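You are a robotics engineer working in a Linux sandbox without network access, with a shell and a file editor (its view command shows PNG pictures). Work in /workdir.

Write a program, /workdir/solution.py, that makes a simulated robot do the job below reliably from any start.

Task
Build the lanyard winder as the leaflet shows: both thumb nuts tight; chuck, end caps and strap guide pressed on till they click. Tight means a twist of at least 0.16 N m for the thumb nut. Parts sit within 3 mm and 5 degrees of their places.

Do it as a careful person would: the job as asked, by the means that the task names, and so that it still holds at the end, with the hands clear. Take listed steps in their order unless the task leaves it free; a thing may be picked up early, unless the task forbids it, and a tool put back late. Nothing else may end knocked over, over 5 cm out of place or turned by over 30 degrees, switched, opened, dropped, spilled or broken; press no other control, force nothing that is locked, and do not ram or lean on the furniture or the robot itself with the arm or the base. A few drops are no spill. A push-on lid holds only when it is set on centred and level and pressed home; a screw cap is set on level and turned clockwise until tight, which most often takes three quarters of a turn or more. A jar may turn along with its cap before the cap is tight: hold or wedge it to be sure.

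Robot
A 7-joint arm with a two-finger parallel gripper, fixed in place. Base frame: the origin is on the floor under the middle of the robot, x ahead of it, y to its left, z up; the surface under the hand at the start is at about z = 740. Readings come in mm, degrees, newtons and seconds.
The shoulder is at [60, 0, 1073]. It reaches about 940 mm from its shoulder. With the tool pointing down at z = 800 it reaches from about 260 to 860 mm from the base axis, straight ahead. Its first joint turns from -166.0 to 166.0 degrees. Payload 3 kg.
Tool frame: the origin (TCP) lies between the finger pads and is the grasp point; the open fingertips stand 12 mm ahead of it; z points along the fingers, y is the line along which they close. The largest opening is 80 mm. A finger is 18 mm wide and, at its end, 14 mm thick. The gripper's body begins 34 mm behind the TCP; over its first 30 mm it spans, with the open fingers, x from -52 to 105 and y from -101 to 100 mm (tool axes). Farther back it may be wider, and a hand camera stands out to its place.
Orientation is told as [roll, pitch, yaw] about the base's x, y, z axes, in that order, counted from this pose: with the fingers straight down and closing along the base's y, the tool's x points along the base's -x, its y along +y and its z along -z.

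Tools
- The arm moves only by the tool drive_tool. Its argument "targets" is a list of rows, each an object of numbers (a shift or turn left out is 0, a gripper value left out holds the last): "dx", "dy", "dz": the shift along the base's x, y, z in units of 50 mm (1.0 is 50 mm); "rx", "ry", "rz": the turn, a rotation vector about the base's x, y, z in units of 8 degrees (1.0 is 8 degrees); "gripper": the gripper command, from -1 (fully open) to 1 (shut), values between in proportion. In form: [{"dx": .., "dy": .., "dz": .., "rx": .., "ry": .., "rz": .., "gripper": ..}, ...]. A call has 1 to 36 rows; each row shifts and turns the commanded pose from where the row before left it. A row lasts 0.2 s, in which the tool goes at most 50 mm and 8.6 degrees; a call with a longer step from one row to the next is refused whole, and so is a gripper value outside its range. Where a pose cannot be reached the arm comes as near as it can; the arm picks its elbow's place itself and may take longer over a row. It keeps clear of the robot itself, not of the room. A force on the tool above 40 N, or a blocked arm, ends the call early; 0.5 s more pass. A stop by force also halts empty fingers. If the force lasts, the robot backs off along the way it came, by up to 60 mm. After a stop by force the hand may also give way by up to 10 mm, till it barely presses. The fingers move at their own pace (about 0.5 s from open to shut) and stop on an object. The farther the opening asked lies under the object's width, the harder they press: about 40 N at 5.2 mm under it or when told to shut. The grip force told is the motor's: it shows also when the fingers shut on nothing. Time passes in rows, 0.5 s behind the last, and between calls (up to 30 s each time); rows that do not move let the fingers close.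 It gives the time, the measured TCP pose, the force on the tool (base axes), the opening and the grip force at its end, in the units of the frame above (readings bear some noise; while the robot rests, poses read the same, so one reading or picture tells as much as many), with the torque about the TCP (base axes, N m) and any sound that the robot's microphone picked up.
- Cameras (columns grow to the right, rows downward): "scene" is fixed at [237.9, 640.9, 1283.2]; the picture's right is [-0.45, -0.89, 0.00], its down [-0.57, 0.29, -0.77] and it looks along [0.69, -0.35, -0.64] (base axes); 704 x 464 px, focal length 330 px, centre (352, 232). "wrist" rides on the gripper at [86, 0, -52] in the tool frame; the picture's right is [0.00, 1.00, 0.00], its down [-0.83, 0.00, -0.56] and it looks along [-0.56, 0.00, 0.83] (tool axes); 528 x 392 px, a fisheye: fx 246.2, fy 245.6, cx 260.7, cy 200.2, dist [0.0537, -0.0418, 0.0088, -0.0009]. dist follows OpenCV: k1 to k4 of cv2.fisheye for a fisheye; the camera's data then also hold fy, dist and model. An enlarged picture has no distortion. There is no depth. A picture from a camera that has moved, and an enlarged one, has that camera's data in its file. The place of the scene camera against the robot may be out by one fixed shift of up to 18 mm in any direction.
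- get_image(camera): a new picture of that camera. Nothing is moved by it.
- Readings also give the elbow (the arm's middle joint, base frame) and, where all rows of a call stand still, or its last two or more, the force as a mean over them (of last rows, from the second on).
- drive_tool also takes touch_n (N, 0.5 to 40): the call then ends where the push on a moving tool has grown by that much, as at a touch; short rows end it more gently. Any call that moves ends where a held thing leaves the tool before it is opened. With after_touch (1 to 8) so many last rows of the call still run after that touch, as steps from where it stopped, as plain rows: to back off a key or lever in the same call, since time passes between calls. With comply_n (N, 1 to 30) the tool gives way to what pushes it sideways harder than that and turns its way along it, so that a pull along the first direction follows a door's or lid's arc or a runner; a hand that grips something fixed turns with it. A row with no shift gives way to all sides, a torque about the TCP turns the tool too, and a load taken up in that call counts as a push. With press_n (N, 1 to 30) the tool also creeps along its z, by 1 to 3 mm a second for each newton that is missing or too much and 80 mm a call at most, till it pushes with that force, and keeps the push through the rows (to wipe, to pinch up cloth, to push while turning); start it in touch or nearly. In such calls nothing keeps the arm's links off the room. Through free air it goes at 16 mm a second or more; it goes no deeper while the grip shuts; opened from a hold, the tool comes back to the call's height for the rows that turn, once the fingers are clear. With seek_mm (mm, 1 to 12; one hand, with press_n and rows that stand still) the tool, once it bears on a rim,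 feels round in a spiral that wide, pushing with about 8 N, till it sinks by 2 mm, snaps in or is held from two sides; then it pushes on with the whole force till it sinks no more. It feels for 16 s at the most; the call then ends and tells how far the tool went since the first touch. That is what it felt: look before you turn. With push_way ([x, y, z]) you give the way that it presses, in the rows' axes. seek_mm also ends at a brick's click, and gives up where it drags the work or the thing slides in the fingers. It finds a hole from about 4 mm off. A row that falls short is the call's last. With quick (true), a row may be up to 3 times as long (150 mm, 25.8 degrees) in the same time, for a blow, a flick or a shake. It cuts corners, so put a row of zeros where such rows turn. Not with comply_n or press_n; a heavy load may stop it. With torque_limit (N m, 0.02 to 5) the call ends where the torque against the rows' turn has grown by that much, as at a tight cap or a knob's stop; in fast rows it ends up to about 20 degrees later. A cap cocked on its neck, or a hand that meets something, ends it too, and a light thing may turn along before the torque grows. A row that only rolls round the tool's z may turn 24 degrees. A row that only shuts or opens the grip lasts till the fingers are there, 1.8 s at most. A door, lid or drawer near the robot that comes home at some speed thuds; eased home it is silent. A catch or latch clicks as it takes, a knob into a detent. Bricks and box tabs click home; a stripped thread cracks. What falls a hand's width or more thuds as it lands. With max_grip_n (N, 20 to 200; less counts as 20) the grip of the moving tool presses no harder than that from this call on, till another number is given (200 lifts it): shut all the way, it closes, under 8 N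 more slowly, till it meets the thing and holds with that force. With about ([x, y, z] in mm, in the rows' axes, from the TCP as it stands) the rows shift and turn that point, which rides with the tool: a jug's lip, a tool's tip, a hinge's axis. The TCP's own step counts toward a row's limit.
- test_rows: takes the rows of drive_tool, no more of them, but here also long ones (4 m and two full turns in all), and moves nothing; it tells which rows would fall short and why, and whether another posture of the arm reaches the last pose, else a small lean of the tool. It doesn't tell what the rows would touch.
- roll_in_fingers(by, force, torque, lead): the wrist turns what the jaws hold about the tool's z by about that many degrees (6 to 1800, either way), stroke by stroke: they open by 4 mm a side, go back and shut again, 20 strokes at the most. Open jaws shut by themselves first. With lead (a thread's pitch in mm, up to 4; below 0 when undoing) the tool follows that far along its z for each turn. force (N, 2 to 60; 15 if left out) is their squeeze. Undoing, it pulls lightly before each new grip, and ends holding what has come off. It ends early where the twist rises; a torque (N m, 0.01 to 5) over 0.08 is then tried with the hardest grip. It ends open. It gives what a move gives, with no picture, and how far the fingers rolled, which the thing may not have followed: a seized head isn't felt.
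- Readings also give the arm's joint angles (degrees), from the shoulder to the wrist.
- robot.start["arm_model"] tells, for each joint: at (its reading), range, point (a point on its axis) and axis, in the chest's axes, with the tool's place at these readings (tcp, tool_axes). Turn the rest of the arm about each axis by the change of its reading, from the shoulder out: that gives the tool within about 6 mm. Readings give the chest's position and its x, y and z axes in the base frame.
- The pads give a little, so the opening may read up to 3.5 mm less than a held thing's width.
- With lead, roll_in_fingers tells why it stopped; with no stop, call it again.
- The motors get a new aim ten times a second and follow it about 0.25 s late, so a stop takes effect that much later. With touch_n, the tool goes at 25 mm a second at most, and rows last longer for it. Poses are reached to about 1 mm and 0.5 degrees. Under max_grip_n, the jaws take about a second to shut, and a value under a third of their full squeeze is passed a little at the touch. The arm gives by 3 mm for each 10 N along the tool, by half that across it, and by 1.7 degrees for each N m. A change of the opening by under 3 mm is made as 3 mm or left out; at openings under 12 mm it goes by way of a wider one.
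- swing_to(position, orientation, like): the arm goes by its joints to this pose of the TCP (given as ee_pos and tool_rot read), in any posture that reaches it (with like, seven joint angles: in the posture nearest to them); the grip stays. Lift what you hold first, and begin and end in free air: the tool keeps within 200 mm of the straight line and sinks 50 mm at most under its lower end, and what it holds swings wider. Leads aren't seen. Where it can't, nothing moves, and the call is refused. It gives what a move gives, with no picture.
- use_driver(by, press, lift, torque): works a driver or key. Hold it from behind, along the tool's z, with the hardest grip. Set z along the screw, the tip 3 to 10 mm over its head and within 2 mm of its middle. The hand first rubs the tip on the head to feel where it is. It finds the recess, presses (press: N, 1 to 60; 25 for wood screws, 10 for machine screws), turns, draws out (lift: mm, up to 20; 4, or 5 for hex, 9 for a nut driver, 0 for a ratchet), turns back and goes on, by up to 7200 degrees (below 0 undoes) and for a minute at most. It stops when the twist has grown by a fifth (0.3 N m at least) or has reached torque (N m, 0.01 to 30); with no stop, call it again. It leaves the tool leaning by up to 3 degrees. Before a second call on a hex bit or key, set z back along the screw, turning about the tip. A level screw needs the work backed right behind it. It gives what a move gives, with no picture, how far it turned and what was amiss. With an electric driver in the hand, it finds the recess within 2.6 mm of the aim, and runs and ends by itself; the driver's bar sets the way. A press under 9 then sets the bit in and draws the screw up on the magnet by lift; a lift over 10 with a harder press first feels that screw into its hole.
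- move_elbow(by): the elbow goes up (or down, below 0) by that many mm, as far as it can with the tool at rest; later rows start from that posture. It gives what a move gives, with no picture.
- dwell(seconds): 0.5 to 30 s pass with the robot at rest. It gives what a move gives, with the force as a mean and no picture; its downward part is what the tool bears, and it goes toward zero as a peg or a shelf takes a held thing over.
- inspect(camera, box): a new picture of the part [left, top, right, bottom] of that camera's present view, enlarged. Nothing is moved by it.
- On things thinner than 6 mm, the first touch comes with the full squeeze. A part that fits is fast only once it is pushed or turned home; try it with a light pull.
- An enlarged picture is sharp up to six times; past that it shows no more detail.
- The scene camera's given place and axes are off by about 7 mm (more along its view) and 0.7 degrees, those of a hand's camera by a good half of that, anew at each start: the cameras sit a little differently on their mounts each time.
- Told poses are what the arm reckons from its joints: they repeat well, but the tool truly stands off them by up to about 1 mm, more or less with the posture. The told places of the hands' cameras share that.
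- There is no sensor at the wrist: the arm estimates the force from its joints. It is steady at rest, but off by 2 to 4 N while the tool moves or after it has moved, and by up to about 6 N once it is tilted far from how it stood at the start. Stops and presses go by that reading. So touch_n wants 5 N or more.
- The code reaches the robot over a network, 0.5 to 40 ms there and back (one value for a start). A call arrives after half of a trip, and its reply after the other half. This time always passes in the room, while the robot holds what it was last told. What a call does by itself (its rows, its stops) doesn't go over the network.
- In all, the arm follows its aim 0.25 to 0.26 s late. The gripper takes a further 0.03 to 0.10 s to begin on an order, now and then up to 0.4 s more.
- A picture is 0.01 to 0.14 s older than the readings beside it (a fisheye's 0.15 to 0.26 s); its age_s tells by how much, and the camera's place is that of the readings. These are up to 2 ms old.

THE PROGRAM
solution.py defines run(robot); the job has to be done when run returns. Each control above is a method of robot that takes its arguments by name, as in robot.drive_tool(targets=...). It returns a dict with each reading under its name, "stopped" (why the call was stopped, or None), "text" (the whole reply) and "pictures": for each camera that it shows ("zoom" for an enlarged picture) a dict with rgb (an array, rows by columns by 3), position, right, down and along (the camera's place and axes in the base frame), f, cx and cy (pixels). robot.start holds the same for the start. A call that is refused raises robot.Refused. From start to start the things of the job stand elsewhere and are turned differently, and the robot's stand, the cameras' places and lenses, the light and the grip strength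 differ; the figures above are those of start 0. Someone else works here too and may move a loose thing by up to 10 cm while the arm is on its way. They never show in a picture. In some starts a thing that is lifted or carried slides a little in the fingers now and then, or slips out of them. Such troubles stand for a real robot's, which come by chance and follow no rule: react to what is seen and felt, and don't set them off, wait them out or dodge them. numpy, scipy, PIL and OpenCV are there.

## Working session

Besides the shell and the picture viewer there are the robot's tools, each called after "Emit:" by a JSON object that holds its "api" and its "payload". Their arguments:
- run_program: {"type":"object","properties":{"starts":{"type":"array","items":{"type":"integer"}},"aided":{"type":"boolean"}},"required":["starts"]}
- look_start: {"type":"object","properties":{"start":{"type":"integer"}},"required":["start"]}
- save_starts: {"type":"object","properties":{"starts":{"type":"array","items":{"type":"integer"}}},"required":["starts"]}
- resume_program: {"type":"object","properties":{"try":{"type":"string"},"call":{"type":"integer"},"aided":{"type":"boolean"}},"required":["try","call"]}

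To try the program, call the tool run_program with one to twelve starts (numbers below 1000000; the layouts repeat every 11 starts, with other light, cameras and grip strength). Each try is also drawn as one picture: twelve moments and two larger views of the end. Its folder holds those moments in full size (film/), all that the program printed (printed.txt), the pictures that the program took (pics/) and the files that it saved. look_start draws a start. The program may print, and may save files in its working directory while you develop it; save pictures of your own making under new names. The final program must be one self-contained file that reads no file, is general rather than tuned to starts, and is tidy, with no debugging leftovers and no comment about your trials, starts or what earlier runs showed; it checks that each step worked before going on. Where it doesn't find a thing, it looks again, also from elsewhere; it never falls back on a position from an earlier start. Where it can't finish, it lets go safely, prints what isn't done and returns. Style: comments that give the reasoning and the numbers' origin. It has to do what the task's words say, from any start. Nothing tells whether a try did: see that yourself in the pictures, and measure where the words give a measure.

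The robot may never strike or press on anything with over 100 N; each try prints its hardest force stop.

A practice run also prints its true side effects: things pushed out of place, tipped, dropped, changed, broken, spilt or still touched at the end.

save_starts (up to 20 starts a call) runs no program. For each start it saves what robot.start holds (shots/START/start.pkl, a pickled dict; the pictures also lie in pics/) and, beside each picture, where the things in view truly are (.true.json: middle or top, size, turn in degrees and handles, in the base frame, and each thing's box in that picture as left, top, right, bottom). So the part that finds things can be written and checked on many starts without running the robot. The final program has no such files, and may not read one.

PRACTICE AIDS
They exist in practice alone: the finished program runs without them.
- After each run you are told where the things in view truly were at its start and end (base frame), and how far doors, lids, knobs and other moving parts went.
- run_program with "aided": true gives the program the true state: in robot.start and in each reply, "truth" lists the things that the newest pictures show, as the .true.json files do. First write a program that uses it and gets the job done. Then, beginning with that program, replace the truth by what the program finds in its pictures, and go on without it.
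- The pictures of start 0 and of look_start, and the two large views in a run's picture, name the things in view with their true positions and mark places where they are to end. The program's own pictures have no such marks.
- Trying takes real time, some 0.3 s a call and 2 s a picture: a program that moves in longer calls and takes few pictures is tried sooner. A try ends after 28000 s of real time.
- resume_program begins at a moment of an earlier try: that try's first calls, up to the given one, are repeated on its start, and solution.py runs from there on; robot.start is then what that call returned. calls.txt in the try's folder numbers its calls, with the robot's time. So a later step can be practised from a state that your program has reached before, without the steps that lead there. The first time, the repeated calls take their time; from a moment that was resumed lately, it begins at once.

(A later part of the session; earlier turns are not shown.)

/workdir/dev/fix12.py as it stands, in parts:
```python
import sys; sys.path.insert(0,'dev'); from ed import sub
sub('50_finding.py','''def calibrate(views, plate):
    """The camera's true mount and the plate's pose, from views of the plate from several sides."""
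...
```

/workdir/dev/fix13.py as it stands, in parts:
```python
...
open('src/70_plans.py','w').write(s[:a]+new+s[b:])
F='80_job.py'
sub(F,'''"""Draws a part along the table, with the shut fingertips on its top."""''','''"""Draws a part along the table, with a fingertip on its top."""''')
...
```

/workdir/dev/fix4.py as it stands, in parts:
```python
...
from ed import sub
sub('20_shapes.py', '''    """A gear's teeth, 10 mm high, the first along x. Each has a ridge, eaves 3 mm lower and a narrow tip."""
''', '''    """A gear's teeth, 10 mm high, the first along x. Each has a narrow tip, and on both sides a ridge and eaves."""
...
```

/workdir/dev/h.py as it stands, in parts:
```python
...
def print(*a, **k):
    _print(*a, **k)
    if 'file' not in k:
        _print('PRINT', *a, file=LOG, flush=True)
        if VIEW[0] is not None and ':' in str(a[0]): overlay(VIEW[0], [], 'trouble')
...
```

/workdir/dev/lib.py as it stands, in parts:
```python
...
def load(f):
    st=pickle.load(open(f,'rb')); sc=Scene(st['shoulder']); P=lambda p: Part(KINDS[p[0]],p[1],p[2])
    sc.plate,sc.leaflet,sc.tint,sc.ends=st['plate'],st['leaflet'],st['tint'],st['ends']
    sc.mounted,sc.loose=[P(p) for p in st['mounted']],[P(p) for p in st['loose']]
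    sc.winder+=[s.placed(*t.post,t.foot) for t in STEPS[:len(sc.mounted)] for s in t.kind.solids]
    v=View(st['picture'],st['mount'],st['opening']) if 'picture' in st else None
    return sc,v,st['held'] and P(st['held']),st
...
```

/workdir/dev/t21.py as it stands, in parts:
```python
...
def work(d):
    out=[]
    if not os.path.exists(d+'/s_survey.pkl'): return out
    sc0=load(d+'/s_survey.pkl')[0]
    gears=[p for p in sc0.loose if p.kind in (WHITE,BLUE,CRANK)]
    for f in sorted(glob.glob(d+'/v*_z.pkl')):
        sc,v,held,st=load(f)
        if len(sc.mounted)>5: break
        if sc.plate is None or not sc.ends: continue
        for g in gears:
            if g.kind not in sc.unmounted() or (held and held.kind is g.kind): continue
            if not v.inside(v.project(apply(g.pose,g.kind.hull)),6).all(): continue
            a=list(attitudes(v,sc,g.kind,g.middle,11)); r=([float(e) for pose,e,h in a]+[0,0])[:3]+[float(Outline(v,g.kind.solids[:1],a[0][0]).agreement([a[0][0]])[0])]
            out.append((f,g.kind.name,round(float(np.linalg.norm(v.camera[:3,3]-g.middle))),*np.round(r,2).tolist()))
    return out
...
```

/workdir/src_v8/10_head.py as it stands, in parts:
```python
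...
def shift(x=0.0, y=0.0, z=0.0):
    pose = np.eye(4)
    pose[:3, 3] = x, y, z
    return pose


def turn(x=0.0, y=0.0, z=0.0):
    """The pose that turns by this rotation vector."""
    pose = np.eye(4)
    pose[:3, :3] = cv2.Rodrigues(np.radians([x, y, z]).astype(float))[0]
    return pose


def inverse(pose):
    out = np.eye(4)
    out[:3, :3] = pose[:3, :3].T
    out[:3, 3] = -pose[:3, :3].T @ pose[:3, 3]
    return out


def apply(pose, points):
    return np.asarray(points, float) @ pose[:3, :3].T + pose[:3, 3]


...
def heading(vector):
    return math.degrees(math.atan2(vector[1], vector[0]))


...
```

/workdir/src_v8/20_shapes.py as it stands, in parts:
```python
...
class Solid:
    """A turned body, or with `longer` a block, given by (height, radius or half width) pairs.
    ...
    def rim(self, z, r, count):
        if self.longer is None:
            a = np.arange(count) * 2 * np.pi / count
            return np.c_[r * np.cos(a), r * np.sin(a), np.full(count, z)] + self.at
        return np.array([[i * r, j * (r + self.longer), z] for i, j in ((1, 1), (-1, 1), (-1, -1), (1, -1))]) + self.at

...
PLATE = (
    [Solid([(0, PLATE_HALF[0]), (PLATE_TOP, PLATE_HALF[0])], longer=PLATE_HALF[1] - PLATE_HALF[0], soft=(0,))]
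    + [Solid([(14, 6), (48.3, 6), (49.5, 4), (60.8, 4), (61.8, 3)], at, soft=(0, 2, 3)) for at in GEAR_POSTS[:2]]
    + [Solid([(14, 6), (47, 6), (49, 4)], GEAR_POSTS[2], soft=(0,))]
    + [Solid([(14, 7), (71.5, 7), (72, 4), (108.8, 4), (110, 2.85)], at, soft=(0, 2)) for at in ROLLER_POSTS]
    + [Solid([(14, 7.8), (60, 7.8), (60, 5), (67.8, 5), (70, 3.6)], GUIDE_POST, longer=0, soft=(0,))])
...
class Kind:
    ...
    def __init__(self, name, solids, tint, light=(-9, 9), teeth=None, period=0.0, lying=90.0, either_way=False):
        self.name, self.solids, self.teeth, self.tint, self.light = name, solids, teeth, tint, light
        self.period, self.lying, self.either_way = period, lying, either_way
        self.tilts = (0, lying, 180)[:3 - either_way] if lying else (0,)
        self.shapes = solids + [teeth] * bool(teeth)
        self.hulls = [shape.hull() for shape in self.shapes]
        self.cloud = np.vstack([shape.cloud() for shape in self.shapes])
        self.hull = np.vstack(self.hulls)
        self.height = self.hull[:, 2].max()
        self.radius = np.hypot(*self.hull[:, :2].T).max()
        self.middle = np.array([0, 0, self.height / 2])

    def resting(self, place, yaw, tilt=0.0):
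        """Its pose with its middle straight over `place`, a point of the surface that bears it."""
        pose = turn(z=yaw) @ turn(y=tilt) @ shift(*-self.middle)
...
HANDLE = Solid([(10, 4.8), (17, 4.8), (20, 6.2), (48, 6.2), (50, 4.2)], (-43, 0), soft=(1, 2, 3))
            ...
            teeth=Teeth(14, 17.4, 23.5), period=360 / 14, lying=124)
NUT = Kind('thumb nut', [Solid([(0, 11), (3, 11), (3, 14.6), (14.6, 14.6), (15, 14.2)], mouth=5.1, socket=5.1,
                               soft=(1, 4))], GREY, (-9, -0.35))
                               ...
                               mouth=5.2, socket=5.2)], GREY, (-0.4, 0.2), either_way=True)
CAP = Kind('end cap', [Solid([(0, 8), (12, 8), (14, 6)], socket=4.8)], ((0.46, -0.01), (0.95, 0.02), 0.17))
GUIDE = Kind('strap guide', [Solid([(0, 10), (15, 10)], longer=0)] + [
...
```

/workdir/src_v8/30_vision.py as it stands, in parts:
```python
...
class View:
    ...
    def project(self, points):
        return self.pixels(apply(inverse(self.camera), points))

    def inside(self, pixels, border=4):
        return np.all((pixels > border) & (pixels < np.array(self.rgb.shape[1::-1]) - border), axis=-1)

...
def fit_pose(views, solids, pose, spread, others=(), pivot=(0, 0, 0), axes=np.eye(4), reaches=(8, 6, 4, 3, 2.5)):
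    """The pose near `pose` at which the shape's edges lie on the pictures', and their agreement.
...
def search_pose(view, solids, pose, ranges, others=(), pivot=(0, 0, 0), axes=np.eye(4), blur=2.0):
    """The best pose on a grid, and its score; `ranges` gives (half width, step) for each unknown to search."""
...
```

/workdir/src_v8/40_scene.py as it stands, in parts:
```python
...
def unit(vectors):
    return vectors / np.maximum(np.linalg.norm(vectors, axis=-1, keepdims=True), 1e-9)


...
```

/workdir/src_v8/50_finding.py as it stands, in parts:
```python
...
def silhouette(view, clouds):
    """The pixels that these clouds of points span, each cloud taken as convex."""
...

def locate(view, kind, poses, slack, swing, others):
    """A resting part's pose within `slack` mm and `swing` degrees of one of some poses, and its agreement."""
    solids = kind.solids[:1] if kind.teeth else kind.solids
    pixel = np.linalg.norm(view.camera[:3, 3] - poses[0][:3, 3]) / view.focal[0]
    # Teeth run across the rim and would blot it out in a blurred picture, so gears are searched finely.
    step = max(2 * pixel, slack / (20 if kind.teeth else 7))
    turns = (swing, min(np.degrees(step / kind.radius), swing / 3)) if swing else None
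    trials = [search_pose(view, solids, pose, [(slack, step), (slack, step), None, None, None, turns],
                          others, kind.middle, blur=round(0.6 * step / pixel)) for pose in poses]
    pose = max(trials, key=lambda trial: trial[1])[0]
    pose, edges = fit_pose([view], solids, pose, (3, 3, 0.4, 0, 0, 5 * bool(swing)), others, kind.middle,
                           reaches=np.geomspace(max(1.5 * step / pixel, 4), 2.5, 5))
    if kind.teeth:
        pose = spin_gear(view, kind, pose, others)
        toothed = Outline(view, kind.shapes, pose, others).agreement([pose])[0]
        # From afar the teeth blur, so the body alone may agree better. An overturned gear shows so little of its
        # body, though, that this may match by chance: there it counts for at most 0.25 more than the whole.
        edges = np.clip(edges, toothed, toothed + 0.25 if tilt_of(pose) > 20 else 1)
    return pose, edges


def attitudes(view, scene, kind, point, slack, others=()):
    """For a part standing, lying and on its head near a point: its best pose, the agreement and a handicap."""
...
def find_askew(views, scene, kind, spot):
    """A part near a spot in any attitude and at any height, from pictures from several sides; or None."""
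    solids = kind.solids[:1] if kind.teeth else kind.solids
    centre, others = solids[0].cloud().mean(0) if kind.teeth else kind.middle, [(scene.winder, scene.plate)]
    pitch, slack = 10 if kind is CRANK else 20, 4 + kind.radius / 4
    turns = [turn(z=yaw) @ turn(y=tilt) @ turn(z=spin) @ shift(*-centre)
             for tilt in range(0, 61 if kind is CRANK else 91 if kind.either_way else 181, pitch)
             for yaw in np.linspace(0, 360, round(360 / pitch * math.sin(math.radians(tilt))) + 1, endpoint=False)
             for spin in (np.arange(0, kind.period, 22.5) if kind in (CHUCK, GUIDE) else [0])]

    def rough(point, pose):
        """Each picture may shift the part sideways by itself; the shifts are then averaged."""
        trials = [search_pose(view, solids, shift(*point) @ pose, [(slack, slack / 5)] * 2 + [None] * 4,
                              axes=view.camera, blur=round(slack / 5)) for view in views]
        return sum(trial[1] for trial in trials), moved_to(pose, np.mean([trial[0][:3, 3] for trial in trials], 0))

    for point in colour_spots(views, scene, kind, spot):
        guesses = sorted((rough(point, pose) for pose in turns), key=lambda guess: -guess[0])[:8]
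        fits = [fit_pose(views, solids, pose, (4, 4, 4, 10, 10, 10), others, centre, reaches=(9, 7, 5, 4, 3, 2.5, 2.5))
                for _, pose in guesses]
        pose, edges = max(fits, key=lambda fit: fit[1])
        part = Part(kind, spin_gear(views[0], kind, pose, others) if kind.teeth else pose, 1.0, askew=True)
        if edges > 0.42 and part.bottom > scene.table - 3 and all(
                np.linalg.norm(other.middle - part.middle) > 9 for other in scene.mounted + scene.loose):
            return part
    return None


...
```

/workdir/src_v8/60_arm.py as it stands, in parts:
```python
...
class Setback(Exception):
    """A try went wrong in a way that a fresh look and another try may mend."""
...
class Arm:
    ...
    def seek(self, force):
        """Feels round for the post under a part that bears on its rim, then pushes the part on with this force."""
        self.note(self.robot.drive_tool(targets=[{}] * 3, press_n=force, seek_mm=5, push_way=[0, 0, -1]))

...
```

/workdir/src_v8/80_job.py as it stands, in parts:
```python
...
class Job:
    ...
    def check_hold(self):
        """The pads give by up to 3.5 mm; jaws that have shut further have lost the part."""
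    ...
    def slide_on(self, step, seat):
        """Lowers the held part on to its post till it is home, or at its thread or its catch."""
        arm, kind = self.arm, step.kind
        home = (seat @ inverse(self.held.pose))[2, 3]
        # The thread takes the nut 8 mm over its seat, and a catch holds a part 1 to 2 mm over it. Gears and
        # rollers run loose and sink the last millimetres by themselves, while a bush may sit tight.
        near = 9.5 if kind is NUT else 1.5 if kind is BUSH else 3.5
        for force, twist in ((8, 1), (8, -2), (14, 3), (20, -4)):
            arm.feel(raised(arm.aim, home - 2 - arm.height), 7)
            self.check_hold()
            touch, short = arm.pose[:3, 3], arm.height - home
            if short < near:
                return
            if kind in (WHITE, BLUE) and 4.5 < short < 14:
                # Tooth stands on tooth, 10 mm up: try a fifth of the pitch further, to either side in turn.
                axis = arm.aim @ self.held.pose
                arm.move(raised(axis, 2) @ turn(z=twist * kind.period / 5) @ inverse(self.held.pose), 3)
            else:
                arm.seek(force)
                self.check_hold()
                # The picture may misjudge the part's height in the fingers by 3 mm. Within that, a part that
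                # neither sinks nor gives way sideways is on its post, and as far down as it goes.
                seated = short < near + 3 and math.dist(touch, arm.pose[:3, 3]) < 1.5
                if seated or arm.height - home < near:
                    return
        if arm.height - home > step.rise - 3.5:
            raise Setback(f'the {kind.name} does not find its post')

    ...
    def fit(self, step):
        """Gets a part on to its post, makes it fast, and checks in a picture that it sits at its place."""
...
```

View /workdir/v/a.png

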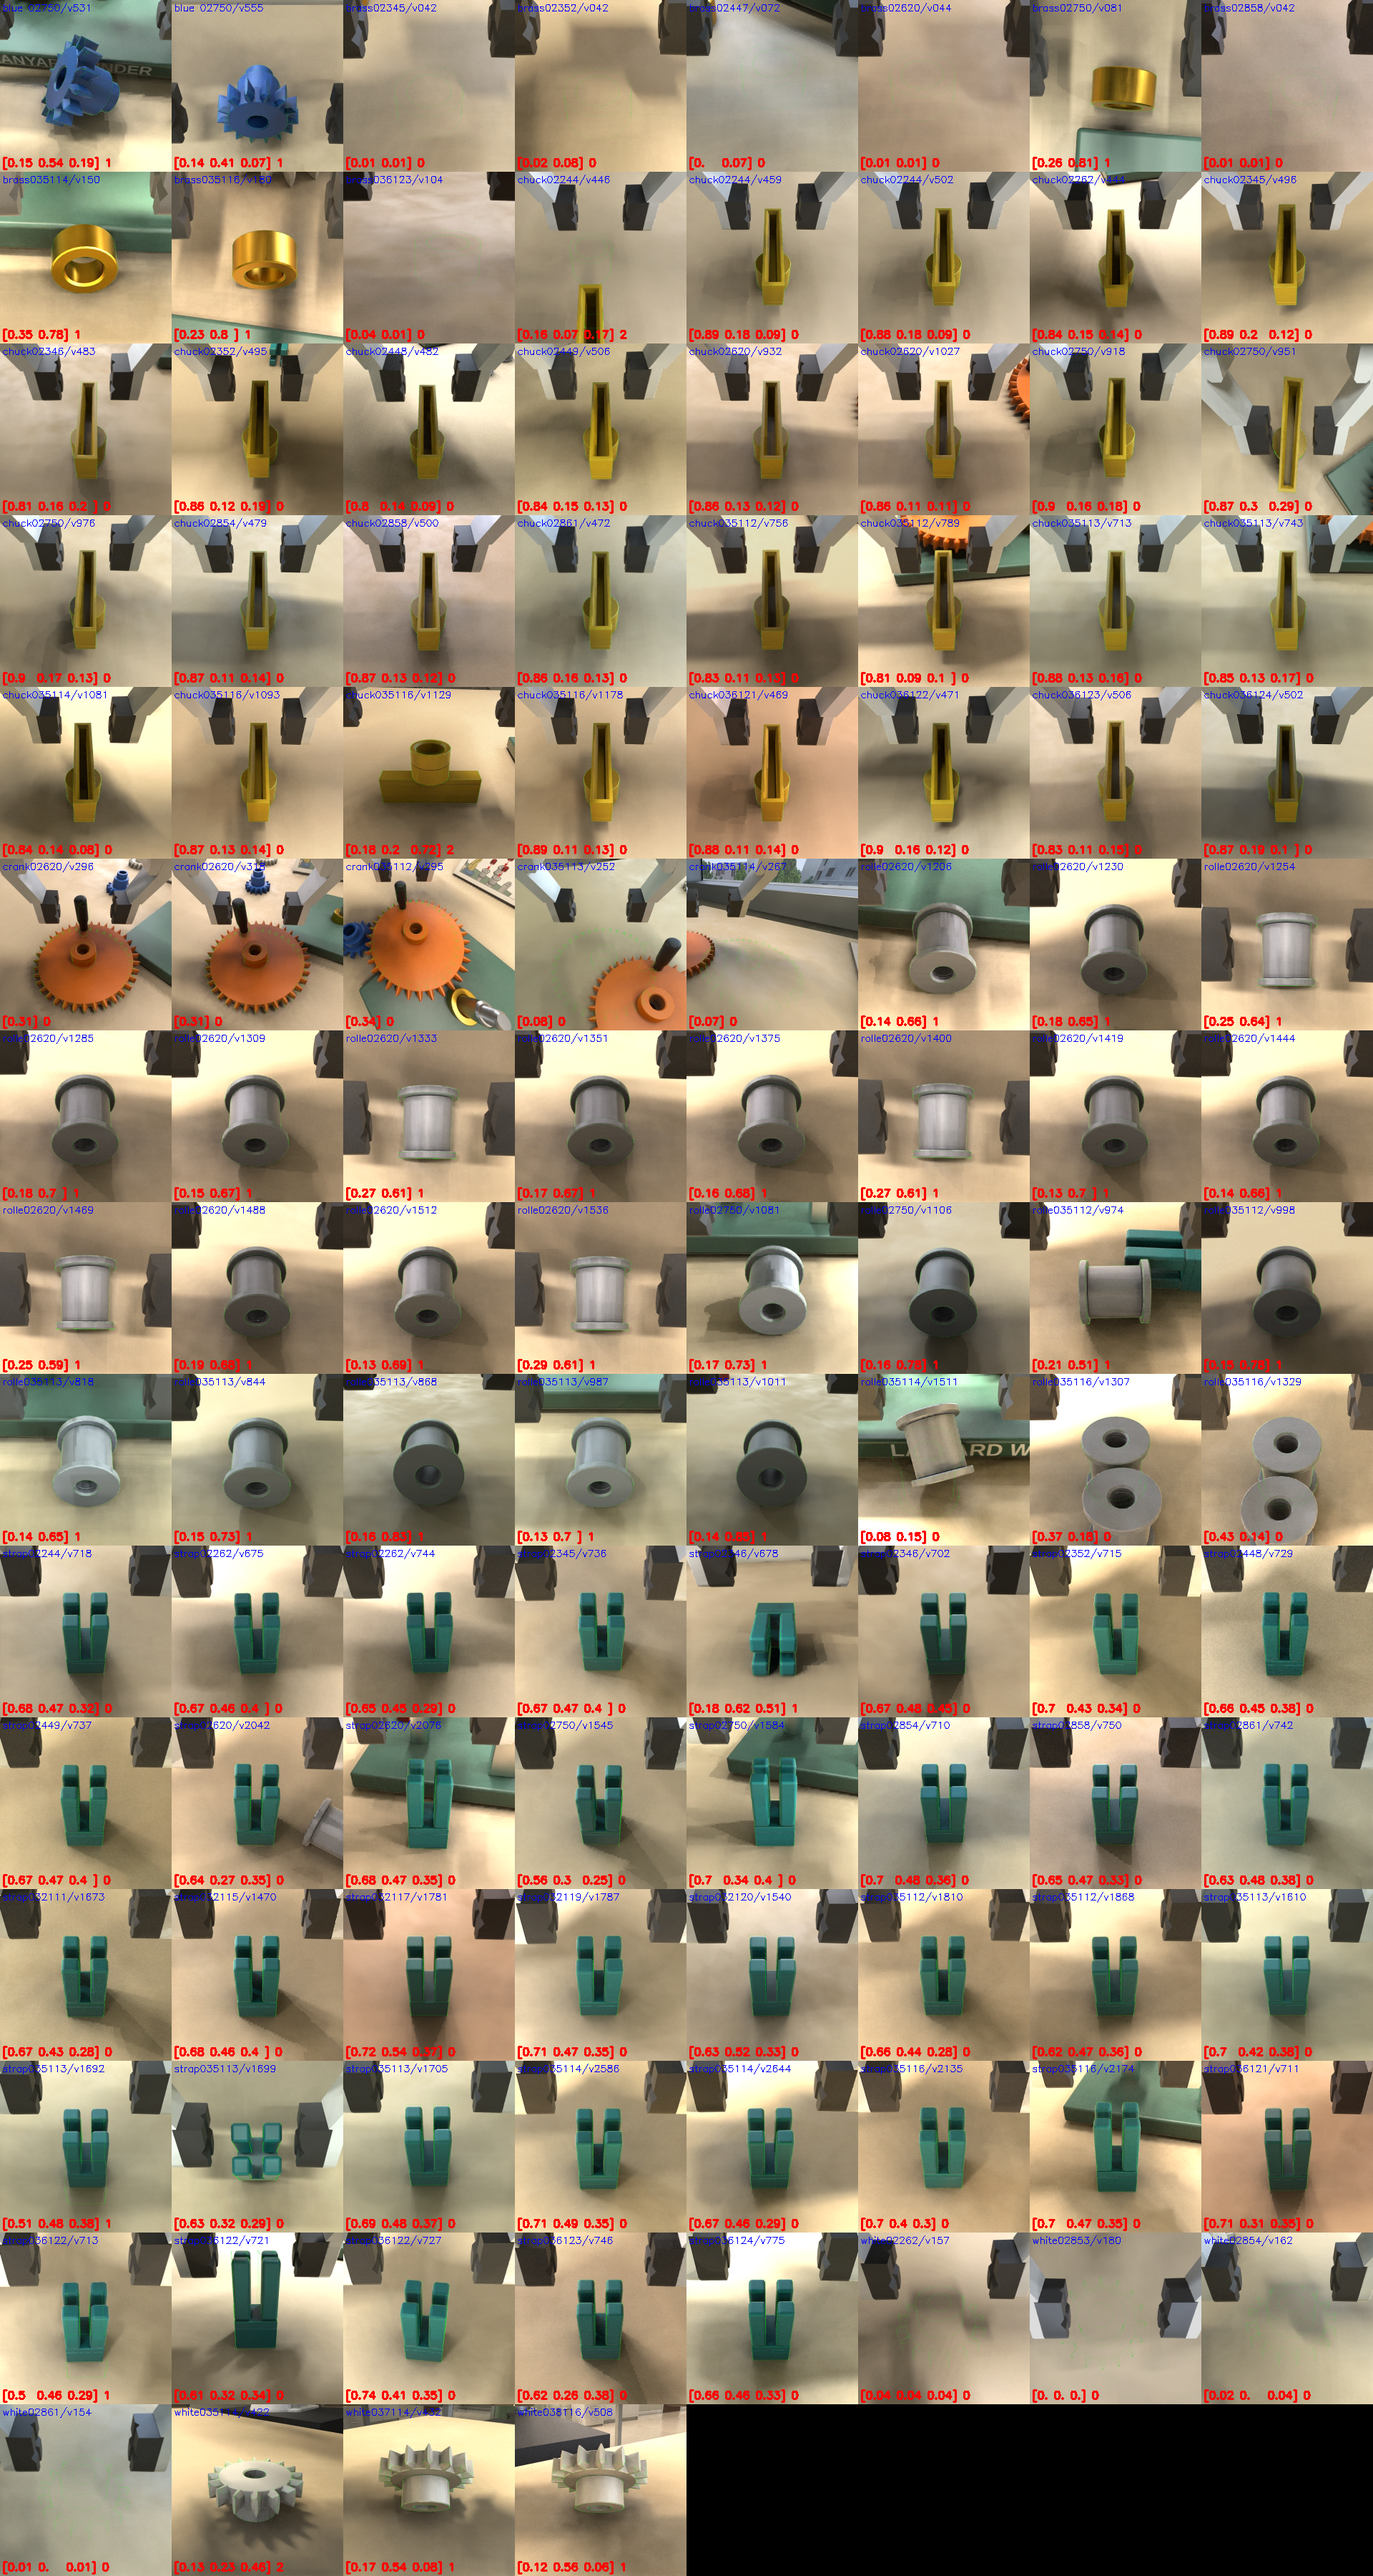

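```bash
cd /workdir && cat > dev/t45.py <<'E'
exec(open('/workdir/dev/lib.py').read())
R={r[0][5:8]+r[0].split('start')[1][:-6]:r for r in pickle.load(open('dev/closeups.pkl','rb'))}
def test(keys,make,grid):
    L=[(load(R[k][0])[1],R[k][3][i][0]) for k,i in keys]
    res=[]
    for g in itertools.product(*grid):
        s=make(*g); res.append(([fit_pose([v],s,p,(1.5,1.5,.5,0,0,4),(),(0,0,7))[1] for v,p in L],g))
    for e,g in sorted(res,key=lambda r:-np.mean(r[0]))[:5]: print(g,np.array(e))
test([('02750/v785',1),('035113/v538',2),('035114/v973',1)],
  lambda r,h,s:[Solid([(0,r),(h,r),(h,14.6),(14.6,14.6),(15,14.2)],mouth=5.1,socket=s,soft=(1,4))],[(8.6,8.8,9,9.2,9.5),(3,3.5,4,4.4),(4.9,5.1,5.3)])
test([('02620/v1588',2),('035112/v1081',2),('035113/v1269',2),('035114/v1965',2),('02750/v1252',1),('035116/v1453',1)],
  lambda s:[Solid([(0,8),(12,8),(14,6)],socket=s)],[(4.8,5.1,5.3,5.4,5.5,5.6,5.7)])
E
python dev/t45.py
```

```text
(9.5, 4, 5.1) [0.6  0.77 0.62]
(9.5, 4, 5.3) [0.6  0.74 0.63]
(9.5, 4, 4.9) [0.61 0.75 0.61]
(9.5, 3.5, 4.9) [0.61 0.72 0.62]
(9.2, 4.4, 4.9) [0.6  0.76 0.58]
(5.7,) [0.75 0.65 0.74 0.78 0.69 0.74]
(5.6,) [0.72 0.67 0.74 0.75 0.7  0.74]
(5.5,) [0.71 0.68 0.71 0.76 0.68 0.73]
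(5.4,) [0.66 0.65 0.72 0.7  0.68 0.7 ]
(4.8,) [0.65 0.67 0.73 0.72 0.68 0.66]
```

```bash
cd /workdir && sed -i 's/\[(8.6,8.8,9,9.2,9.5),(3,3.5,4,4.4),(4.9,5.1,5.3)\]/[(9.2,9.3,9.4,9.5,9.6,9.8),(3.8,4,4.2),(5.1,)]/; s/\[(4.8,5.1,5.3,5.4,5.5,5.6,5.7)\]/[(5.6,5.7,5.8,5.9,6)]/' dev/t45.py && python dev/t45.py
cat > dev/t46.py <<'E'
exec(open('/workdir/dev/lib.py').read())
R=pickle.load(open('dev/closeups.pkl','rb'))
def unevenness(view,pose):
    eye=apply(inverse(pose),view.camera[:3,3]); z=14*(eye[2]>7)
    disc=silhouette(view,[apply(pose,CAP.solids[0].rim(z,5,24))])
    lo,hi=np.percentile(view.tone[...,0][disc],(15,92))
    inner=silhouette(view,[apply(pose,CAP.solids[0].rim(z,3,24))])
    ring=silhouette(view,[apply(pose,CAP.solids[0].rim(z,7.3,24))])&~silhouette(view,[apply(pose,CAP.solids[0].rim(z,5.8,24))])
    whole=silhouette(view,[apply(pose,CAP.hull)])
    return abs(unit(eye-CAP.middle)[2]),(lo/hi)**2,(np.median(view.tone[...,0][inner])/np.median(view.tone[...,0][whole]))**2
out=[]
for f,name,pt,A in R:
    if name!='end cap': continue
    E=np.array([a[1] for a in A]); sc,v,_,st=load(f)
    if E[0]-max(E[1:])<0.15: print(f[5:],E,*[np.array(unevenness(v,A[i][0])) for i in ((1,) if E.argmax()==1 else (0,2))])
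    else: out.append(np.r_[unevenness(v,A[0][0]),unevenness(v,A[2][0])])
print(np.percentile(out,(0,5,50,95,100),axis=0))
E
python dev/t46.py
```

```text
(9.8, 3.8, 5.1) [0.64 0.76 0.62]
(9.5, 4, 5.1) [0.6  0.77 0.62]
(9.6, 4, 5.1) [0.6  0.76 0.62]
(9.4, 4, 5.1) [0.6  0.76 0.62]
(9.8, 4, 5.1) [0.59 0.76 0.61]
(5.7,) [0.75 0.65 0.74 0.78 0.69 0.74]
(5.6,) [0.72 0.67 0.74 0.75 0.7  0.74]
(5.8,) [0.7  0.66 0.74 0.75 0.68 0.73]
(5.9,) [0.67 0.66 0.74 0.73 0.66 0.69]
(6,) [0.65 0.63 0.72 0.71 0.65 0.66]
024_start48/v621_z.pkl [0.64 0.32 0.54] [0.75 0.9  1.14] [0.76 0.92 1.15]
026_start20/v1588_z.pkl [0.62 0.44 0.65] [0.69 0.24 0.57] [0.7  0.41 0.48]
026_start20/v1721_z.pkl [0.26 0.7  0.21] [0.04 0.71 0.98]
026_start20/v1746_z.pkl [0.08 0.28 0.11] [0.06 0.79 0.84]
027_start50/v1252_z.pkl [0.43 0.68 0.45] [0.7  0.4  0.47]
027_start50/v1277_z.pkl [0.24 0.88 0.21] [0.9  0.92 1.  ]
027_start50/v1466_z.pkl [0.21 0.82 0.26] [0.9  0.93 0.95]
035_start112/v1081_z.pkl [0.64 0.48 0.66] [0.71 0.38 0.52] [0.72 0.36 0.46]
035_start112/v1137_z.pkl [0.65 0.4  0.62] [0.72 0.42 0.85] [0.73 0.38 0.72]
035_start112/v1161_z.pkl [0.71 0.47 0.71] [0.72 0.44 0.5 ] [0.73 0.51 0.49]
035_start113/v1151_z.pkl [0.42 0.63 0.33] [0.01 0.8  1.12]
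035_start113/v1177_z.pkl [0.24 0.79 0.22] [0.13 0.76 0.58]
035_start113/v1269_z.pkl [0.7  0.44 0.72] [0.71 0.27 0.54] [0.72 0.37 0.47]
035_start113/v1398_z.pkl [0.69 0.45 0.72] [0.71 0.27 0.53] [0.72 0.36 0.47]
035_start113/v1471_z.pkl [0.32 0.83 0.25] [0.61 0.93 0.9 ]
035_start113/v1477_z.pkl [0.47 0.83 0.37] [0.64 0.92 0.89]
035_start113/v1503_z.pkl [0.43 0.91 0.32] [0.78 0.94 0.82]
035_start114/v1965_z.pkl [0.71 0.42 0.71] [0.7  0.26 0.52] [0.71 0.39 0.46]
035_start114/v2124_z.pkl [0.57 0.37 0.6 ] [0.6  0.35 0.54] [0.61 0.36 0.44]
035_start116/v1447_z.pkl [0.21 0.65 0.25] [0.18 0.84 0.72]
035_start116/v1453_z.pkl [0.41 0.65 0.41] [0.36 0.36 0.36]
[[0.4  0.77 1.01 0.4  0.43 1.01]
 [0.58 0.88 1.03 0.59 0.72 1.03]
 [0.7  0.96 1.36 0.71 0.94 1.35]
 [0.78 0.97 2.06 0.79 0.97 2.03]
 [0.81 0.98 2.41 0.81 0.98 2.4 ]]
```

```bash
cd /workdir && cat > dev/fix14.py <<'E'
import sys; sys.path.insert(0,'dev'); from ed import sub
sub('20_shapes.py','Solid([(0, 11), (3, 11), (3, 14.6), (14.6, 14.6), (15, 14.2)]','Solid([(0, 9.5), (4, 9.5), (4, 14.6), (14.6, 14.6), (15, 14.2)]')
sub('20_shapes.py','socket=4.8','socket=5.6')
sub('50_finding.py','''def locate(view, kind''','''def wrong_way_round(view, kind, pose):
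    """Whether an end cap shows its hole at the end which this pose takes for the closed one.

    Its outline is much the same either way round. But within 5 mm of the middle, the darker part of the closed
    end has over 0.75 of the lighter part's red, and that of the open end 0.5 at most.
    """
    if kind is not CAP or unit(apply(inverse(pose), view.camera[:3, 3]) - kind.middle)[2] < 0.3:
        return False
    reds = view.tone[silhouette(view, [apply(pose, kind.solids[0].rim(kind.height, 4.5, 24))]), 0] ** 2
    return reds.size > 0 and np.percentile(reds, 15) < 0.65 * np.percentile(reds, 92)


def locate(view, kind''')
sub('50_finding.py','''2.5, 5))
    if kind.teeth:''','''2.5, 5))
    if wrong_way_round(view, kind, pose):
        return locate(view, kind, [pose @ kind.end_for_end], 2, swing / 3, others)
    if kind.teeth:''')
sub('50_finding.py','''        pose, edges = max(fits, key=lambda fit: fit[1])
        part =''','''        pose, edges = max(fits, key=lambda fit: fit[1])
        if any(wrong_way_round(view, kind, pose) for view in views):
            pose = pose @ kind.end_for_end
        part =''')
sub('20_shapes.py','''self.height / 2])

''','''self.height / 2])
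        self.end_for_end = shift(z=self.height) @ turn(y=180)

''')
E
python dev/fix14.py; cat dev/t28.py; python dev/t28.py | tail -50
cat > dev/t47.py <<'E'
exec(open('/workdir/dev/lib.py').read())
import os
R=pickle.load(open('dev/closeups.pkl','rb'))
_w=wrong_way_round
def wrong_way_round(*a): return False
def ev(view,pose):
    o=[]
    for r in (4,4.5,5):
        reds=view.tone[silhouette(view,[apply(pose,CAP.solids[0].rim(14,r,24))]),0]**2
        o.append(np.percentile(reds,15)/np.percentile(reds,92))
    return o
def one(r):
    f,name,pt,A=r; E=np.array([a[1] for a in A])
    if name!='end cap' or E.argmax()==1 or E.max()<.5: return []
    inv=E[0]-E[2]<0.05; n=int(os.path.basename(f)[1:-6]); d=os.path.dirname(f)
    fs=sorted(glob.glob(d+'/v*_z.pkl'),key=lambda g:int(os.path.basename(g)[1:-6])); i=fs.index(f); out=[]
    for g in set(fs[max(i-1,0):i+1]+(fs[6:10] if not inv else fs[i-3:i-1])):
        try: sc,v,_,st=load(g)
        except Exception: continue
        if not v.inside(v.project(pt),20): continue
        p,e,_=next(attitudes(v,sc,CAP,pt,7))
        if e>.55: out.append((inv,v.focal[0]/np.linalg.norm(v.camera[:3,3]-pt),*ev(v,p)))
    return out
from multiprocessing import Pool
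O=np.array(sum(Pool(2).map(one,R),[]))
for lo,hi in ((0,1.5),(1.5,4),(4,99)):
    for inv in (0,1):
        s=O[(O[:,0]==inv)&(O[:,1]>lo)&(O[:,1]<=hi)]
        if len(s): print(lo,hi,'inv',inv,len(s),*[np.percentile(s[:,k],(0,5,50,100)) for k in (2,3,4)])
E
python dev/t47.py
```

```text
import glob,re,collections,numpy as np
# every seek: kind, short before, short after, sideways travel, text
rows=[]
for d in sorted(glob.glob('runs/0[234]*/log.txt')):
    if d<'runs/022': continue
    L=open(d).read().split('\n')
    home=None
    for i,l in enumerate(L):
        if l.startswith('lined up'):
            home=float(l.split('home z')[1]); name=l[9:].split(' on ')[0]; n=0
        m=re.search(r' P(\S+) (\S+) (\S+)',l)
        if l.startswith('  #') and m:
            z=float(m[3])
            if 'seek_mm' in l and home:
                w=re.search(r'first touch: (\[.*?\])',l)
                why=l.split('|')[1].split('@j')[0].split(';')[0] if '|' in l else ''
                n+=1
                rows.append((name,n,round(prev-home,1),round(z-home,1),w and w[1],why.strip()[18:70],d[5:-8]))
            prev=z
for r in sorted(rows): print(*r)
roller 1 35.3 -1.3 [0.7, 0.6, -36.6] it sank and bears again, or is held from two sides 031_start101
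roller 1 35.4 -1.4 [0.6, 0.7, -36.6] it sank and bears again, or is held from two sides 035_start116
roller 1 35.4 -1.2 [0.1, 0.5, -36.6] it sank and bears again, or is held from two sides 023_start45
roller 1 35.4 -0.9 [0.0, 0.2, -36.1] it sank and bears again, or is held from two sides 023_start46
roller 1 35.5 -1.3 [0.5, 1.4, -36.8] it sank and bears again, or is held from two sides 031_start105
roller 1 35.7 -0.8 [1.2, 0.5, -36.6] it sank and bears again, or is held from two sides 031_start103
roller 1 35.8 -1.1 [0.3, 0.4, -36.3] he hardest at 40 N 027_start50
roller 1 36.1 25.4 [3.6, -4.1, -10.9] it sank and bears again, or is held from two sides 027_start50
roller 1 37.1 -1.0 [0.5, 2.1, -38.0] it sank and bears again, or is held from two sides 024_start49
roller 1 37.1 0.2 [1.2, 0.8, -36.8] it sank and bears again, or is held from two sides 031_start110
roller 1 37.4 -0.8 [0.5, 2.3, -38.1] it sank and bears again, or is held from two sides 031_start110
roller 1 38.0 -0.1 [1.0, 1.2, -37.3] it sank and bears again, or is held from two sides 031_start110
roller 1 38.6 0.5 [2.0, 4.2, -38.1] it sank and bears again, or is held from two sides 044_start235
roller 1 39.0 0.9 [2.3, 2.5, -38.0] it sank and bears again, or is held from two sides 044_start235
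roller 1 39.0 0.9 [2.9, 1.2, -38.0] it sank and bears again, or is held from two sides 044_start235
roller 2 1.9 2.0 [0.5, 0.5, 0.0] it sank and bears again, or is held from two sides 041_start220
roller 2 25.4 19.3 [0.9, 0.7, -6.0] it sank and bears again, or is held from two sides 027_start50
roller 3 1.9 1.9 [-0.6, -0.3, 0.0] it sank and bears again, or is held from two sides 041_start220
roller 3 17.8 8.6 [-0.2, 0.5, -9.2] he hardest at 40 N 027_start50
roller 4 1.9 1.7 [0.0, 0.4, -0.2] it sank and bears again, or is held from two sides 041_start220
roller 4 6.8 -1.7 None the force on the tool passed its limit at 40 N (the  027_start50
strap guide 1 10.8 2.3 [0.2, -2.9, -8.5] it sank and bears again, or is held from two sides 044_start235
thumb nut 1 9.5 6.6 [-0.6, 0.5, 0.1] it sank and bears again, or is held from two sides 035_start116
thumb nut 1 9.6 7.1 [-1.3, 0.6, -0.2] it sank and bears again, or is held from two sides 028_start58
thumb nut 1 9.9 9.6 [0.0, 0.0, -0.3]  041_start220
thumb nut 1 10.4 7.2 [-0.1, -0.2, -0.4]  035_start114
thumb nut 1 10.8 7.6 [-0.9, -0.2, 0.1] it sank and bears again, or is held from two sides 035_start114
thumb nut 1 12.4 8.1 [2.1, 2.8, -4.3] it sank and bears again, or is held from two sides 044_start235
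thumb nut 1 12.9 8.3 [1.2, 2.5, -4.4] it sank and bears again, or is held from two sides 044_start235
thumb nut 1 13.3 10.4 [0.1, 0.2, 0.0] it sank and bears again, or is held from two sides 042_start220
thumb nut 2 9.6 9.6 [0.0, 0.0, 0.0] it sank and bears again, or is held from two sides 041_start220
thumb nut 2 10.4 10.4 [-0.1, 0.0, 0.0] it sank and bears again, or is held from two sides 042_start220
thumb nut 3 9.6 9.1 [0.0, 0.0, -0.5]  041_start220
white gear 1 2.5 2.3 [-0.3, -0.4, -0.1] it sank and bears again, or is held from two sides 042_start220
white gear 1 22.8 0.6 [-0.7, 0.0, -0.2] it sank and bears again, or is held from two sides 031_start102
white gear 1 22.9 -0.1 [-0.3, -0.2, -22.9] it sank and bears again, or is held from two sides 031_start104
white gear 1 23.0 0.0 [-0.6, -0.4, 0.0] it sank and bears again, or is held from two sides 032_start115
white gear 1 23.0 0.2 None the force on the tool passed its limit at 40 N (the  028_start61
white gear 1 23.1 0.3 [-0.4, -0.2, 0.1] it sank and bears again, or is held from two sides 031_start105
white gear 1 23.3 0.2 [-0.5, -0.5, -0.1] it sank and bears again, or is held from two sides 023_start45
white gear 1 23.3 0.6 [-0.6, 0.3, 0.0] it sank and bears again, or is held from two sides 031_start101
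white gear 1 23.3 0.7 [-0.7, 0.1, 0.1] it sank and bears again, or is held from two sides 035_start112
white gear 1 23.4 0.1 [-0.6, 0.0, -22.9] it sank and bears again, or is held from two sides 028_start58
white gear 1 23.6 0.5 [-0.7, 0.2, -22.9] it sank and bears again, or is held from two sides 032_start113
white gear 1 23.7 0.5 [-0.2, 0.2, -22.9] it sank and bears again, or is held from two sides 023_start46
white gear 1 23.7 0.5 [-0.5, -0.3, -23.0] it sank and bears again, or is held from two sides 022_start62
white gear 1 24.0 0.0 [-1.4, 0.4, -23.8] it sank and bears again, or is held from two sides 035_start113
white gear 1 24.1 0.5 [-0.8, -0.7, -23.6] it sank and bears again, or is held from two sides 036_start122
white gear 1 24.6 2.1 [-0.6, -1.3, -12.6] it sank and bears again, or is held from two sides 033_start111
white gear 1 25.4 1.3 [-0.1, 0.0, -0.1] it sank and bears again, or is held from two sides 044_start235
0 1.5 inv 0 142 [0.93 0.95 0.97 0.99] [0.92 0.93 0.96 0.99] [0.9  0.92 0.95 0.98]
1.5 4 inv 0 102 [0.87 0.92 0.97 0.99] [0.86 0.91 0.97 0.99] [0.85 0.91 0.96 0.99]
1.5 4 inv 1 9 [0.34 0.34 0.41 0.51] [0.3  0.31 0.38 0.48] [0.28 0.29 0.36 0.44]
4 99 inv 0 102 [0.8  0.9  0.96 0.99] [0.78 0.89 0.96 0.98] [0.77 0.88 0.96 0.98]
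4 99 inv 1 8 [0.43 0.43 0.45 0.58] [0.33 0.33 0.38 0.48] [0.24 0.25 0.31 0.44]
```

```bash
cd /workdir && python dev/t28.py | python -c "
import sys,re,math
for l in sys.stdin:
    m=re.search(r'\[(.*?), (.*?), ',l)
    if m and (math.hypot(float(m[1]),float(m[2]))>3.5 or l.startswith('end cap')): print(l[:70].rstrip(),l.split()[-1])"; grep -n "lined up\|see_held\|winder_in\|calibrate" runs/044_start235/log.txt | head -40
```

```text
end cap 1 5.3 -0.1 [-0.1, 0.8, 0.1] it sank and bears again, or is hel 036_start121
end cap 1 6.4 1.0 [-0.2, 0.4, -5.4] it sank and bears again, or is hel 035_start113
end cap 1 6.7 1.0 [-0.8, 0.0, 0.2] he hardest at 44 N 022_start44 022_start44
end cap 1 6.7 1.2 [-0.8, -0.1, 0.2] it sank and bears again, or is hel 035_start116
end cap 1 6.7 1.5 [-0.9, -0.2, 0.1] it sank and bears again, or is hel 031_start106
end cap 1 6.7 1.5 [-0.9, -0.3, 0.2] it sank and bears again, or is hel 035_start116
end cap 1 6.9 1.2 [-0.1, 0.3, -5.7] it sank and bears again, or is hel 031_start102
end cap 1 7.0 1.2 [0.0, 0.3, -5.6] it sank and bears again, or is held 028_start58
end cap 1 7.4 1.2 [0.4, 0.9, -6.1] it sank and bears again, or is held 031_start110
end cap 1 8.0 2.4 [-0.8, 0.1, 0.3] it sank and bears again, or is held 041_start220
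end cap 1 8.1 6.6 [0.8, -5.8, -1.5]  035_start113 035_start113
end cap 1 8.3 -2.0 [-8.3, -6.2, -10.3] it sank and bears again, or is 035_start114
end cap 1 8.3 2.5 [-0.9, 0.4, -5.5] it sank and bears again, or is hel 031_start110
end cap 1 8.6 -1.7 [-8.9, -3.6, -10.2] he hardest at 41 N 032_start119 032_start119
end cap 1 8.8 7.4 [-1.4, -5.6, -1.5]  035_start113 035_start113
end cap 1 9.6 1.9 [2.3, 1.5, -7.6] it sank and bears again, or is held 044_start235
end cap 1 9.6 9.6 [-5.0, -2.6, 0.0]  035_start112 035_start112
end cap 1 9.8 9.9 [4.5, -3.0, 0.0]  032_start117 032_start117
end cap 1 9.9 2.3 [2.2, 1.9, -7.8] it sank and bears again, or is held 044_start235
end cap 1 10.2 10.0 [-3.4, -4.5, 0.0] he hardest at 41 N 026_start20 026_start20
end cap 1 10.5 2.4 [3.4, 0.7, -7.9] it sank and bears again, or is hel 044_start235
end cap 2 6.5 5.3 [-7.0, -9.4, -1.1]  035_start113 035_start113
end cap 2 7.3 4.9 [-0.4, -3.9, -2.3]  035_start113 035_start113
end cap 2 9.4 -0.8 [-7.6, -0.5, -10.2] it sank and bears again, or is 035_start112
end cap 2 9.8 5.6 [3.8, -4.8, -4.1]  032_start117 032_start117
end cap 2 10.0 -0.3 [-8.4, -6.4, -10.2] he hardest at 41 N 026_start20 026_start20
end cap 3 5.0 5.9 [-1.7, 4.0, 0.6]  035_start113 035_start113
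end cap 3 5.6 6.0 [-4.3, -9.3, 0.2]  032_start117 032_start117
end cap 3 5.7 -4.6 [-5.1, -2.4, -10.0] it sank and bears again, or is 035_start113
end cap 4 6.0 -3.9 [-3.1, 5.1, -9.7] it sank and bears again, or is he 035_start113
end cap 4 6.0 -0.5 [-4.0, 0.2, -6.5] it sank and bears again, or is he 032_start117
roller 1 36.1 25.4 [3.6, -4.1, -10.9] it sank and bears again, or is h 027_start50
roller 1 38.6 0.5 [2.0, 4.2, -38.1] it sank and bears again, or is hel 044_start235
26:calibrate 6 views 0.81 [-3.97  7.05 11.74  0.1   0.21  0.67]
68:see_held 0.9353813979966321 shift [-3.51 -0.03 -1.06] turn [ 0.03  0.23 -0.  ]
69:winder_in 0.89 [ 0.48 -0.32  0.23]
72:lined up brass bush on gear post 1 uvz [-109.92   -0.32   14.23] tilt 0.0 yaw 90.0 home z 769.5
82:winder_in 0.86 [ 0.43 -0.07  0.27]
112:see_held 0.8849305631273282 shift [-2.7  -0.05 -1.37] turn [0.02 1.   0.  ]
113:winder_in 0.84 [ 0.35 -0.31  0.32]
116:lined up brass bush on gear post 2 uvz [-31.45  -0.31  14.32] tilt 0.0 yaw 130.0 home z 769.5
125:winder_in 0.85 [ 0.54 -0.1   0.36]
154:see_held 0.726138282634856 shift [-2.93 -0.03 -1.2 ] turn [-0.02  0.78 -0.  ]
155:winder_in 0.75 [-0.12  0.18 -0.02]
158:lined up brass bush on gear post 3 uvz [13.78  0.18 13.98] tilt 0.0 yaw -39.9 home z 769.3
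167:winder_in 0.82 [-0.33  0.07  0.16]
212:see_held 0.5484871533769977 shift [-1.99 -0.12 -1.8 ] turn [ 0.44 -0.36  2.89]
213:winder_in 0.68 [-0.92 -0.64  0.17]
216:lined up crank wheel on gear post 1 uvz [-111.32   -0.64   25.17] tilt 0.0 yaw 0.1 home z 787.8
225:winder_in 0.79 [-0.81 -0.36  0.44]
253:see_held 0.5503534036193264 shift [-2.96  0.02 -1.64] turn [-0.08 -0.67  0.35]
254:winder_in 0.75 [0.38 0.14 0.21]
257:lined up white gear on gear post 2 uvz [-31.42   0.14  25.21] tilt 0.0 yaw 124.7 home z 788.5
266:winder_in 0.76 [0.52 0.07 0.35]
296:see_held 0.6692175194298084 shift [-2.98  0.03 -1.47] turn [-0.05  0.48 -2.09]
297:winder_in 0.65 [-0.01 -0.05  0.  ]
300:lined up blue gear on gear post 3 uvz [13.89 -0.05 25.  ] tilt 0.0 yaw -53.4 home z 787.7
309:winder_in 0.73 [-0.07 -0.09  0.08]
338:see_held 0.8489944820375395 shift [-2.95  0.   -1.26] turn [-0.04 -0.7  -0.  ]
339:winder_in 0.70 [ 0.93 -0.26  0.28]
342:lined up thumb nut on gear post 1 uvz [-109.47   -0.26   50.58] tilt 0.0 yaw 130.0 home z 807.0
351:winder_in 0.68 [ 0.85 -0.69  0.47]
422:winder_in 0.74 [ 0.9  -0.02  0.32]
451:see_held 0.8836055978579205 shift [-4.29 -0.06 -0.68] turn [ 0.02 -1.55 -0.  ]
457:see_held 0.8721880477865981 shift [ 0.07 -0.03 -0.01] turn [0.03 0.09 0.  ]
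458:winder_in 0.62 [ 0.77 -0.7  -0.  ]
461:lined up thumb nut on gear post 2 uvz [-31.03  -0.7   50.3 ] tilt 0.0 yaw -169.8 home z 806.4
470:winder_in 0.66 [ 0.78 -0.94  0.4 ]
541:winder_in 0.66 [ 0.66 -0.38 -0.55]
570:see_held 0.8969039281763438 shift [-3.78 -0.05  1.33] turn [ 0.02  3.21 -0.03]
601:see_held 0.8719414249809239 shift [-2.64 -0.09 -1.86] turn [-0.16 -0.12  0.1 ]
630:see_held 0.8426801936835645 shift [-3.02  0.07 -1.34] turn [-0.11 -0.09 -0.02]
631:winder_in 0.68 [ 0.4  -0.99  0.03]
```

```bash
cd /workdir && cat > dev/fix15.py <<'E'
import sys; sys.path.insert(0,'dev'); from ed import sub
sub('50_finding.py','within 5 mm of the middle, the darker part of the closed\n    end','within 4.5 mm of the middle, the darker part of the closed\n    end')
sub('80_job.py','''                arm.seek(force)
                self.check_hold()
''','''                arm.seek(force)
                self.check_hold()
                # The search is 5 mm wide, while a part that has sunk beside its post is at least 10 mm off it.
                if math.dist((arm.pose @ self.held.pose)[:2, 3], seat[:2, 3]) > 7.5:
                    raise Setback(f'the {kind.name} has strayed from its post')
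''')
E
python dev/fix15.py
cat > dev/t48.py <<'E'
exec(open('/workdir/dev/lib.py').read())
import os
for d in sys.argv[1:]:
    fs=sorted(glob.glob(d+'/v*_z.pkl'),key=lambda g:int(os.path.basename(g)[1:-6])); out=[]
    for g in fs[10:]:
        sc,v,h,st=load(g)
        if not 4<=len(sc.mounted)<=9: continue
        c=sc.mounted[3]
        if not v.inside(v.project(apply(c.pose,(-43,0,40))),15): continue
        o=[(PLATE,sc.plate)]
        p,e=search_pose(v,[HANDLE],c.pose,[None]*5+[(15,.25)],o,axes=c.pose,blur=1)
        out.append('%s/%d:%.1f(%.2f)'%(os.path.basename(g)[1:-6],len(sc.mounted),heading((inverse(sc.plate)@p)[:,0]),e))
    print(d,'mounted at %.1f'%heading((inverse(sc.plate)@sc.mounted[3].pose)[:,0]),*out)
E
python dev/t48.py runs/041_start220 runs/042_start220 runs/044_start23? runs/036*; grep -n "see_mounted\|=====" runs/041_start220/log.txt | sed -n 7,24p
```

```text
runs/041_start220 mounted at 3.8 182/4:3.0(0.66) 257/6:6.3(0.79) 270/6:6.8(0.67) 342/6:5.8(0.80) 363/7:7.0(0.91) 440/7:-10.7(0.82)
runs/042_start220 mounted at 3.7 175/4:4.0(0.67) 238/6:3.7(0.88) 246/6:4.5(0.83) 318/6:4.5(0.80) 339/7:5.0(0.92)
runs/044_start233 mounted at 0.2 228/4:1.0(0.65) 240/5:1.5(0.78) 286/6:1.7(0.80) 294/6:1.5(0.75) 363/6:1.2(0.77) 385/7:-5.8(0.59)
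runs/044_start235 mounted at -0.4 186/4:-1.7(0.68) 247/6:-0.9(0.54) 256/6:-0.4(0.63) 325/6:0.1(0.53) 346/7:-9.2(0.39) 351/7:-15.4(0.00) 360/7:0.1(0.59) 534/9:1.1(0.32)
runs/036_start121 mounted at 0.0 171/4:0.5(0.46) 229/6:0.5(0.78) 237/6:0.3(0.72) 309/6:0.0(0.79) 330/7:-15.0(0.00) 407/7:0.3(0.44)
runs/036_start122 mounted at -0.5 195/4:-1.2(0.58) 255/6:-1.2(0.90) 263/6:-1.2(0.75) 332/6:-0.7(0.75) 354/7:-0.7(0.43) 362/7:-15.5(0.00)
runs/036_start123 mounted at 0.8 210/4:0.5(0.66) 222/5:2.3(0.76) 268/6:2.0(0.84) 276/6:1.3(0.75) 345/6:1.3(0.77) 367/7:-8.7(0.24)
runs/036_start124 mounted at 0.7 203/4:0.4(0.54) 215/5:1.2(0.83) 263/6:0.7(0.91) 271/6:0.7(0.76) 340/6:0.4(0.76) 361/7:0.9(0.43)
173:===== crank wheel on gear post 1 real 169 cpu 23
217:see_mounted uvz [-109.5    -0.45   25.32] tilt 0.0 yaw 3.8 above 0.21 agree 0.61
219:===== white gear on gear post 2 real 272 cpu 26
264:see_mounted uvz [-31.35  -0.26  25.15] tilt 0.0 yaw -6.2 above 0.26 agree 0.65
266:===== blue gear on gear post 3 real 362 cpu 44
313:see_mounted uvz [13.82  0.33 25.74] tilt 0.0 yaw 7.6 above 0.16 agree 0.65
315:===== thumb nut on gear post 1 real 451 cpu 61
362:see_mounted uvz [-109.96   -0.33   57.99] tilt 0.0 yaw 0.1 above 7.54 agree 0.87
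436:see_mounted uvz [-109.7    -0.61   50.33] tilt 0.0 yaw 0.0 above 0.13 agree 0.80
438:===== thumb nut on gear post 2 real 943 cpu 63
477:see_mounted uvz [-31.32  -0.76  58.28] tilt 0.0 yaw 0.1 above 7.49 agree 0.90
548:see_mounted uvz [-30.52  -0.26  50.89] tilt 0.0 yaw 0.0 above 0.12 agree 0.77
550:===== chuck on the blue gear real 1320 cpu 67
655:see_mounted uvz [13.92 -0.2  48.14] tilt 0.0 yaw 0.1 above -0.86 agree 0.89
657:===== roller on roller post 1 real 1481 cpu 87
703:see_mounted uvz [ 77.05 -30.34  72.35] tilt 0.0 yaw 0.1 above -0.06 agree 0.66
705:===== roller on roller post 2 real 1587 cpu 89
744:see_mounted uvz [100.75  27.47  72.64] tilt 0.0 yaw 0.0 above 0.18 agree 0.67
```

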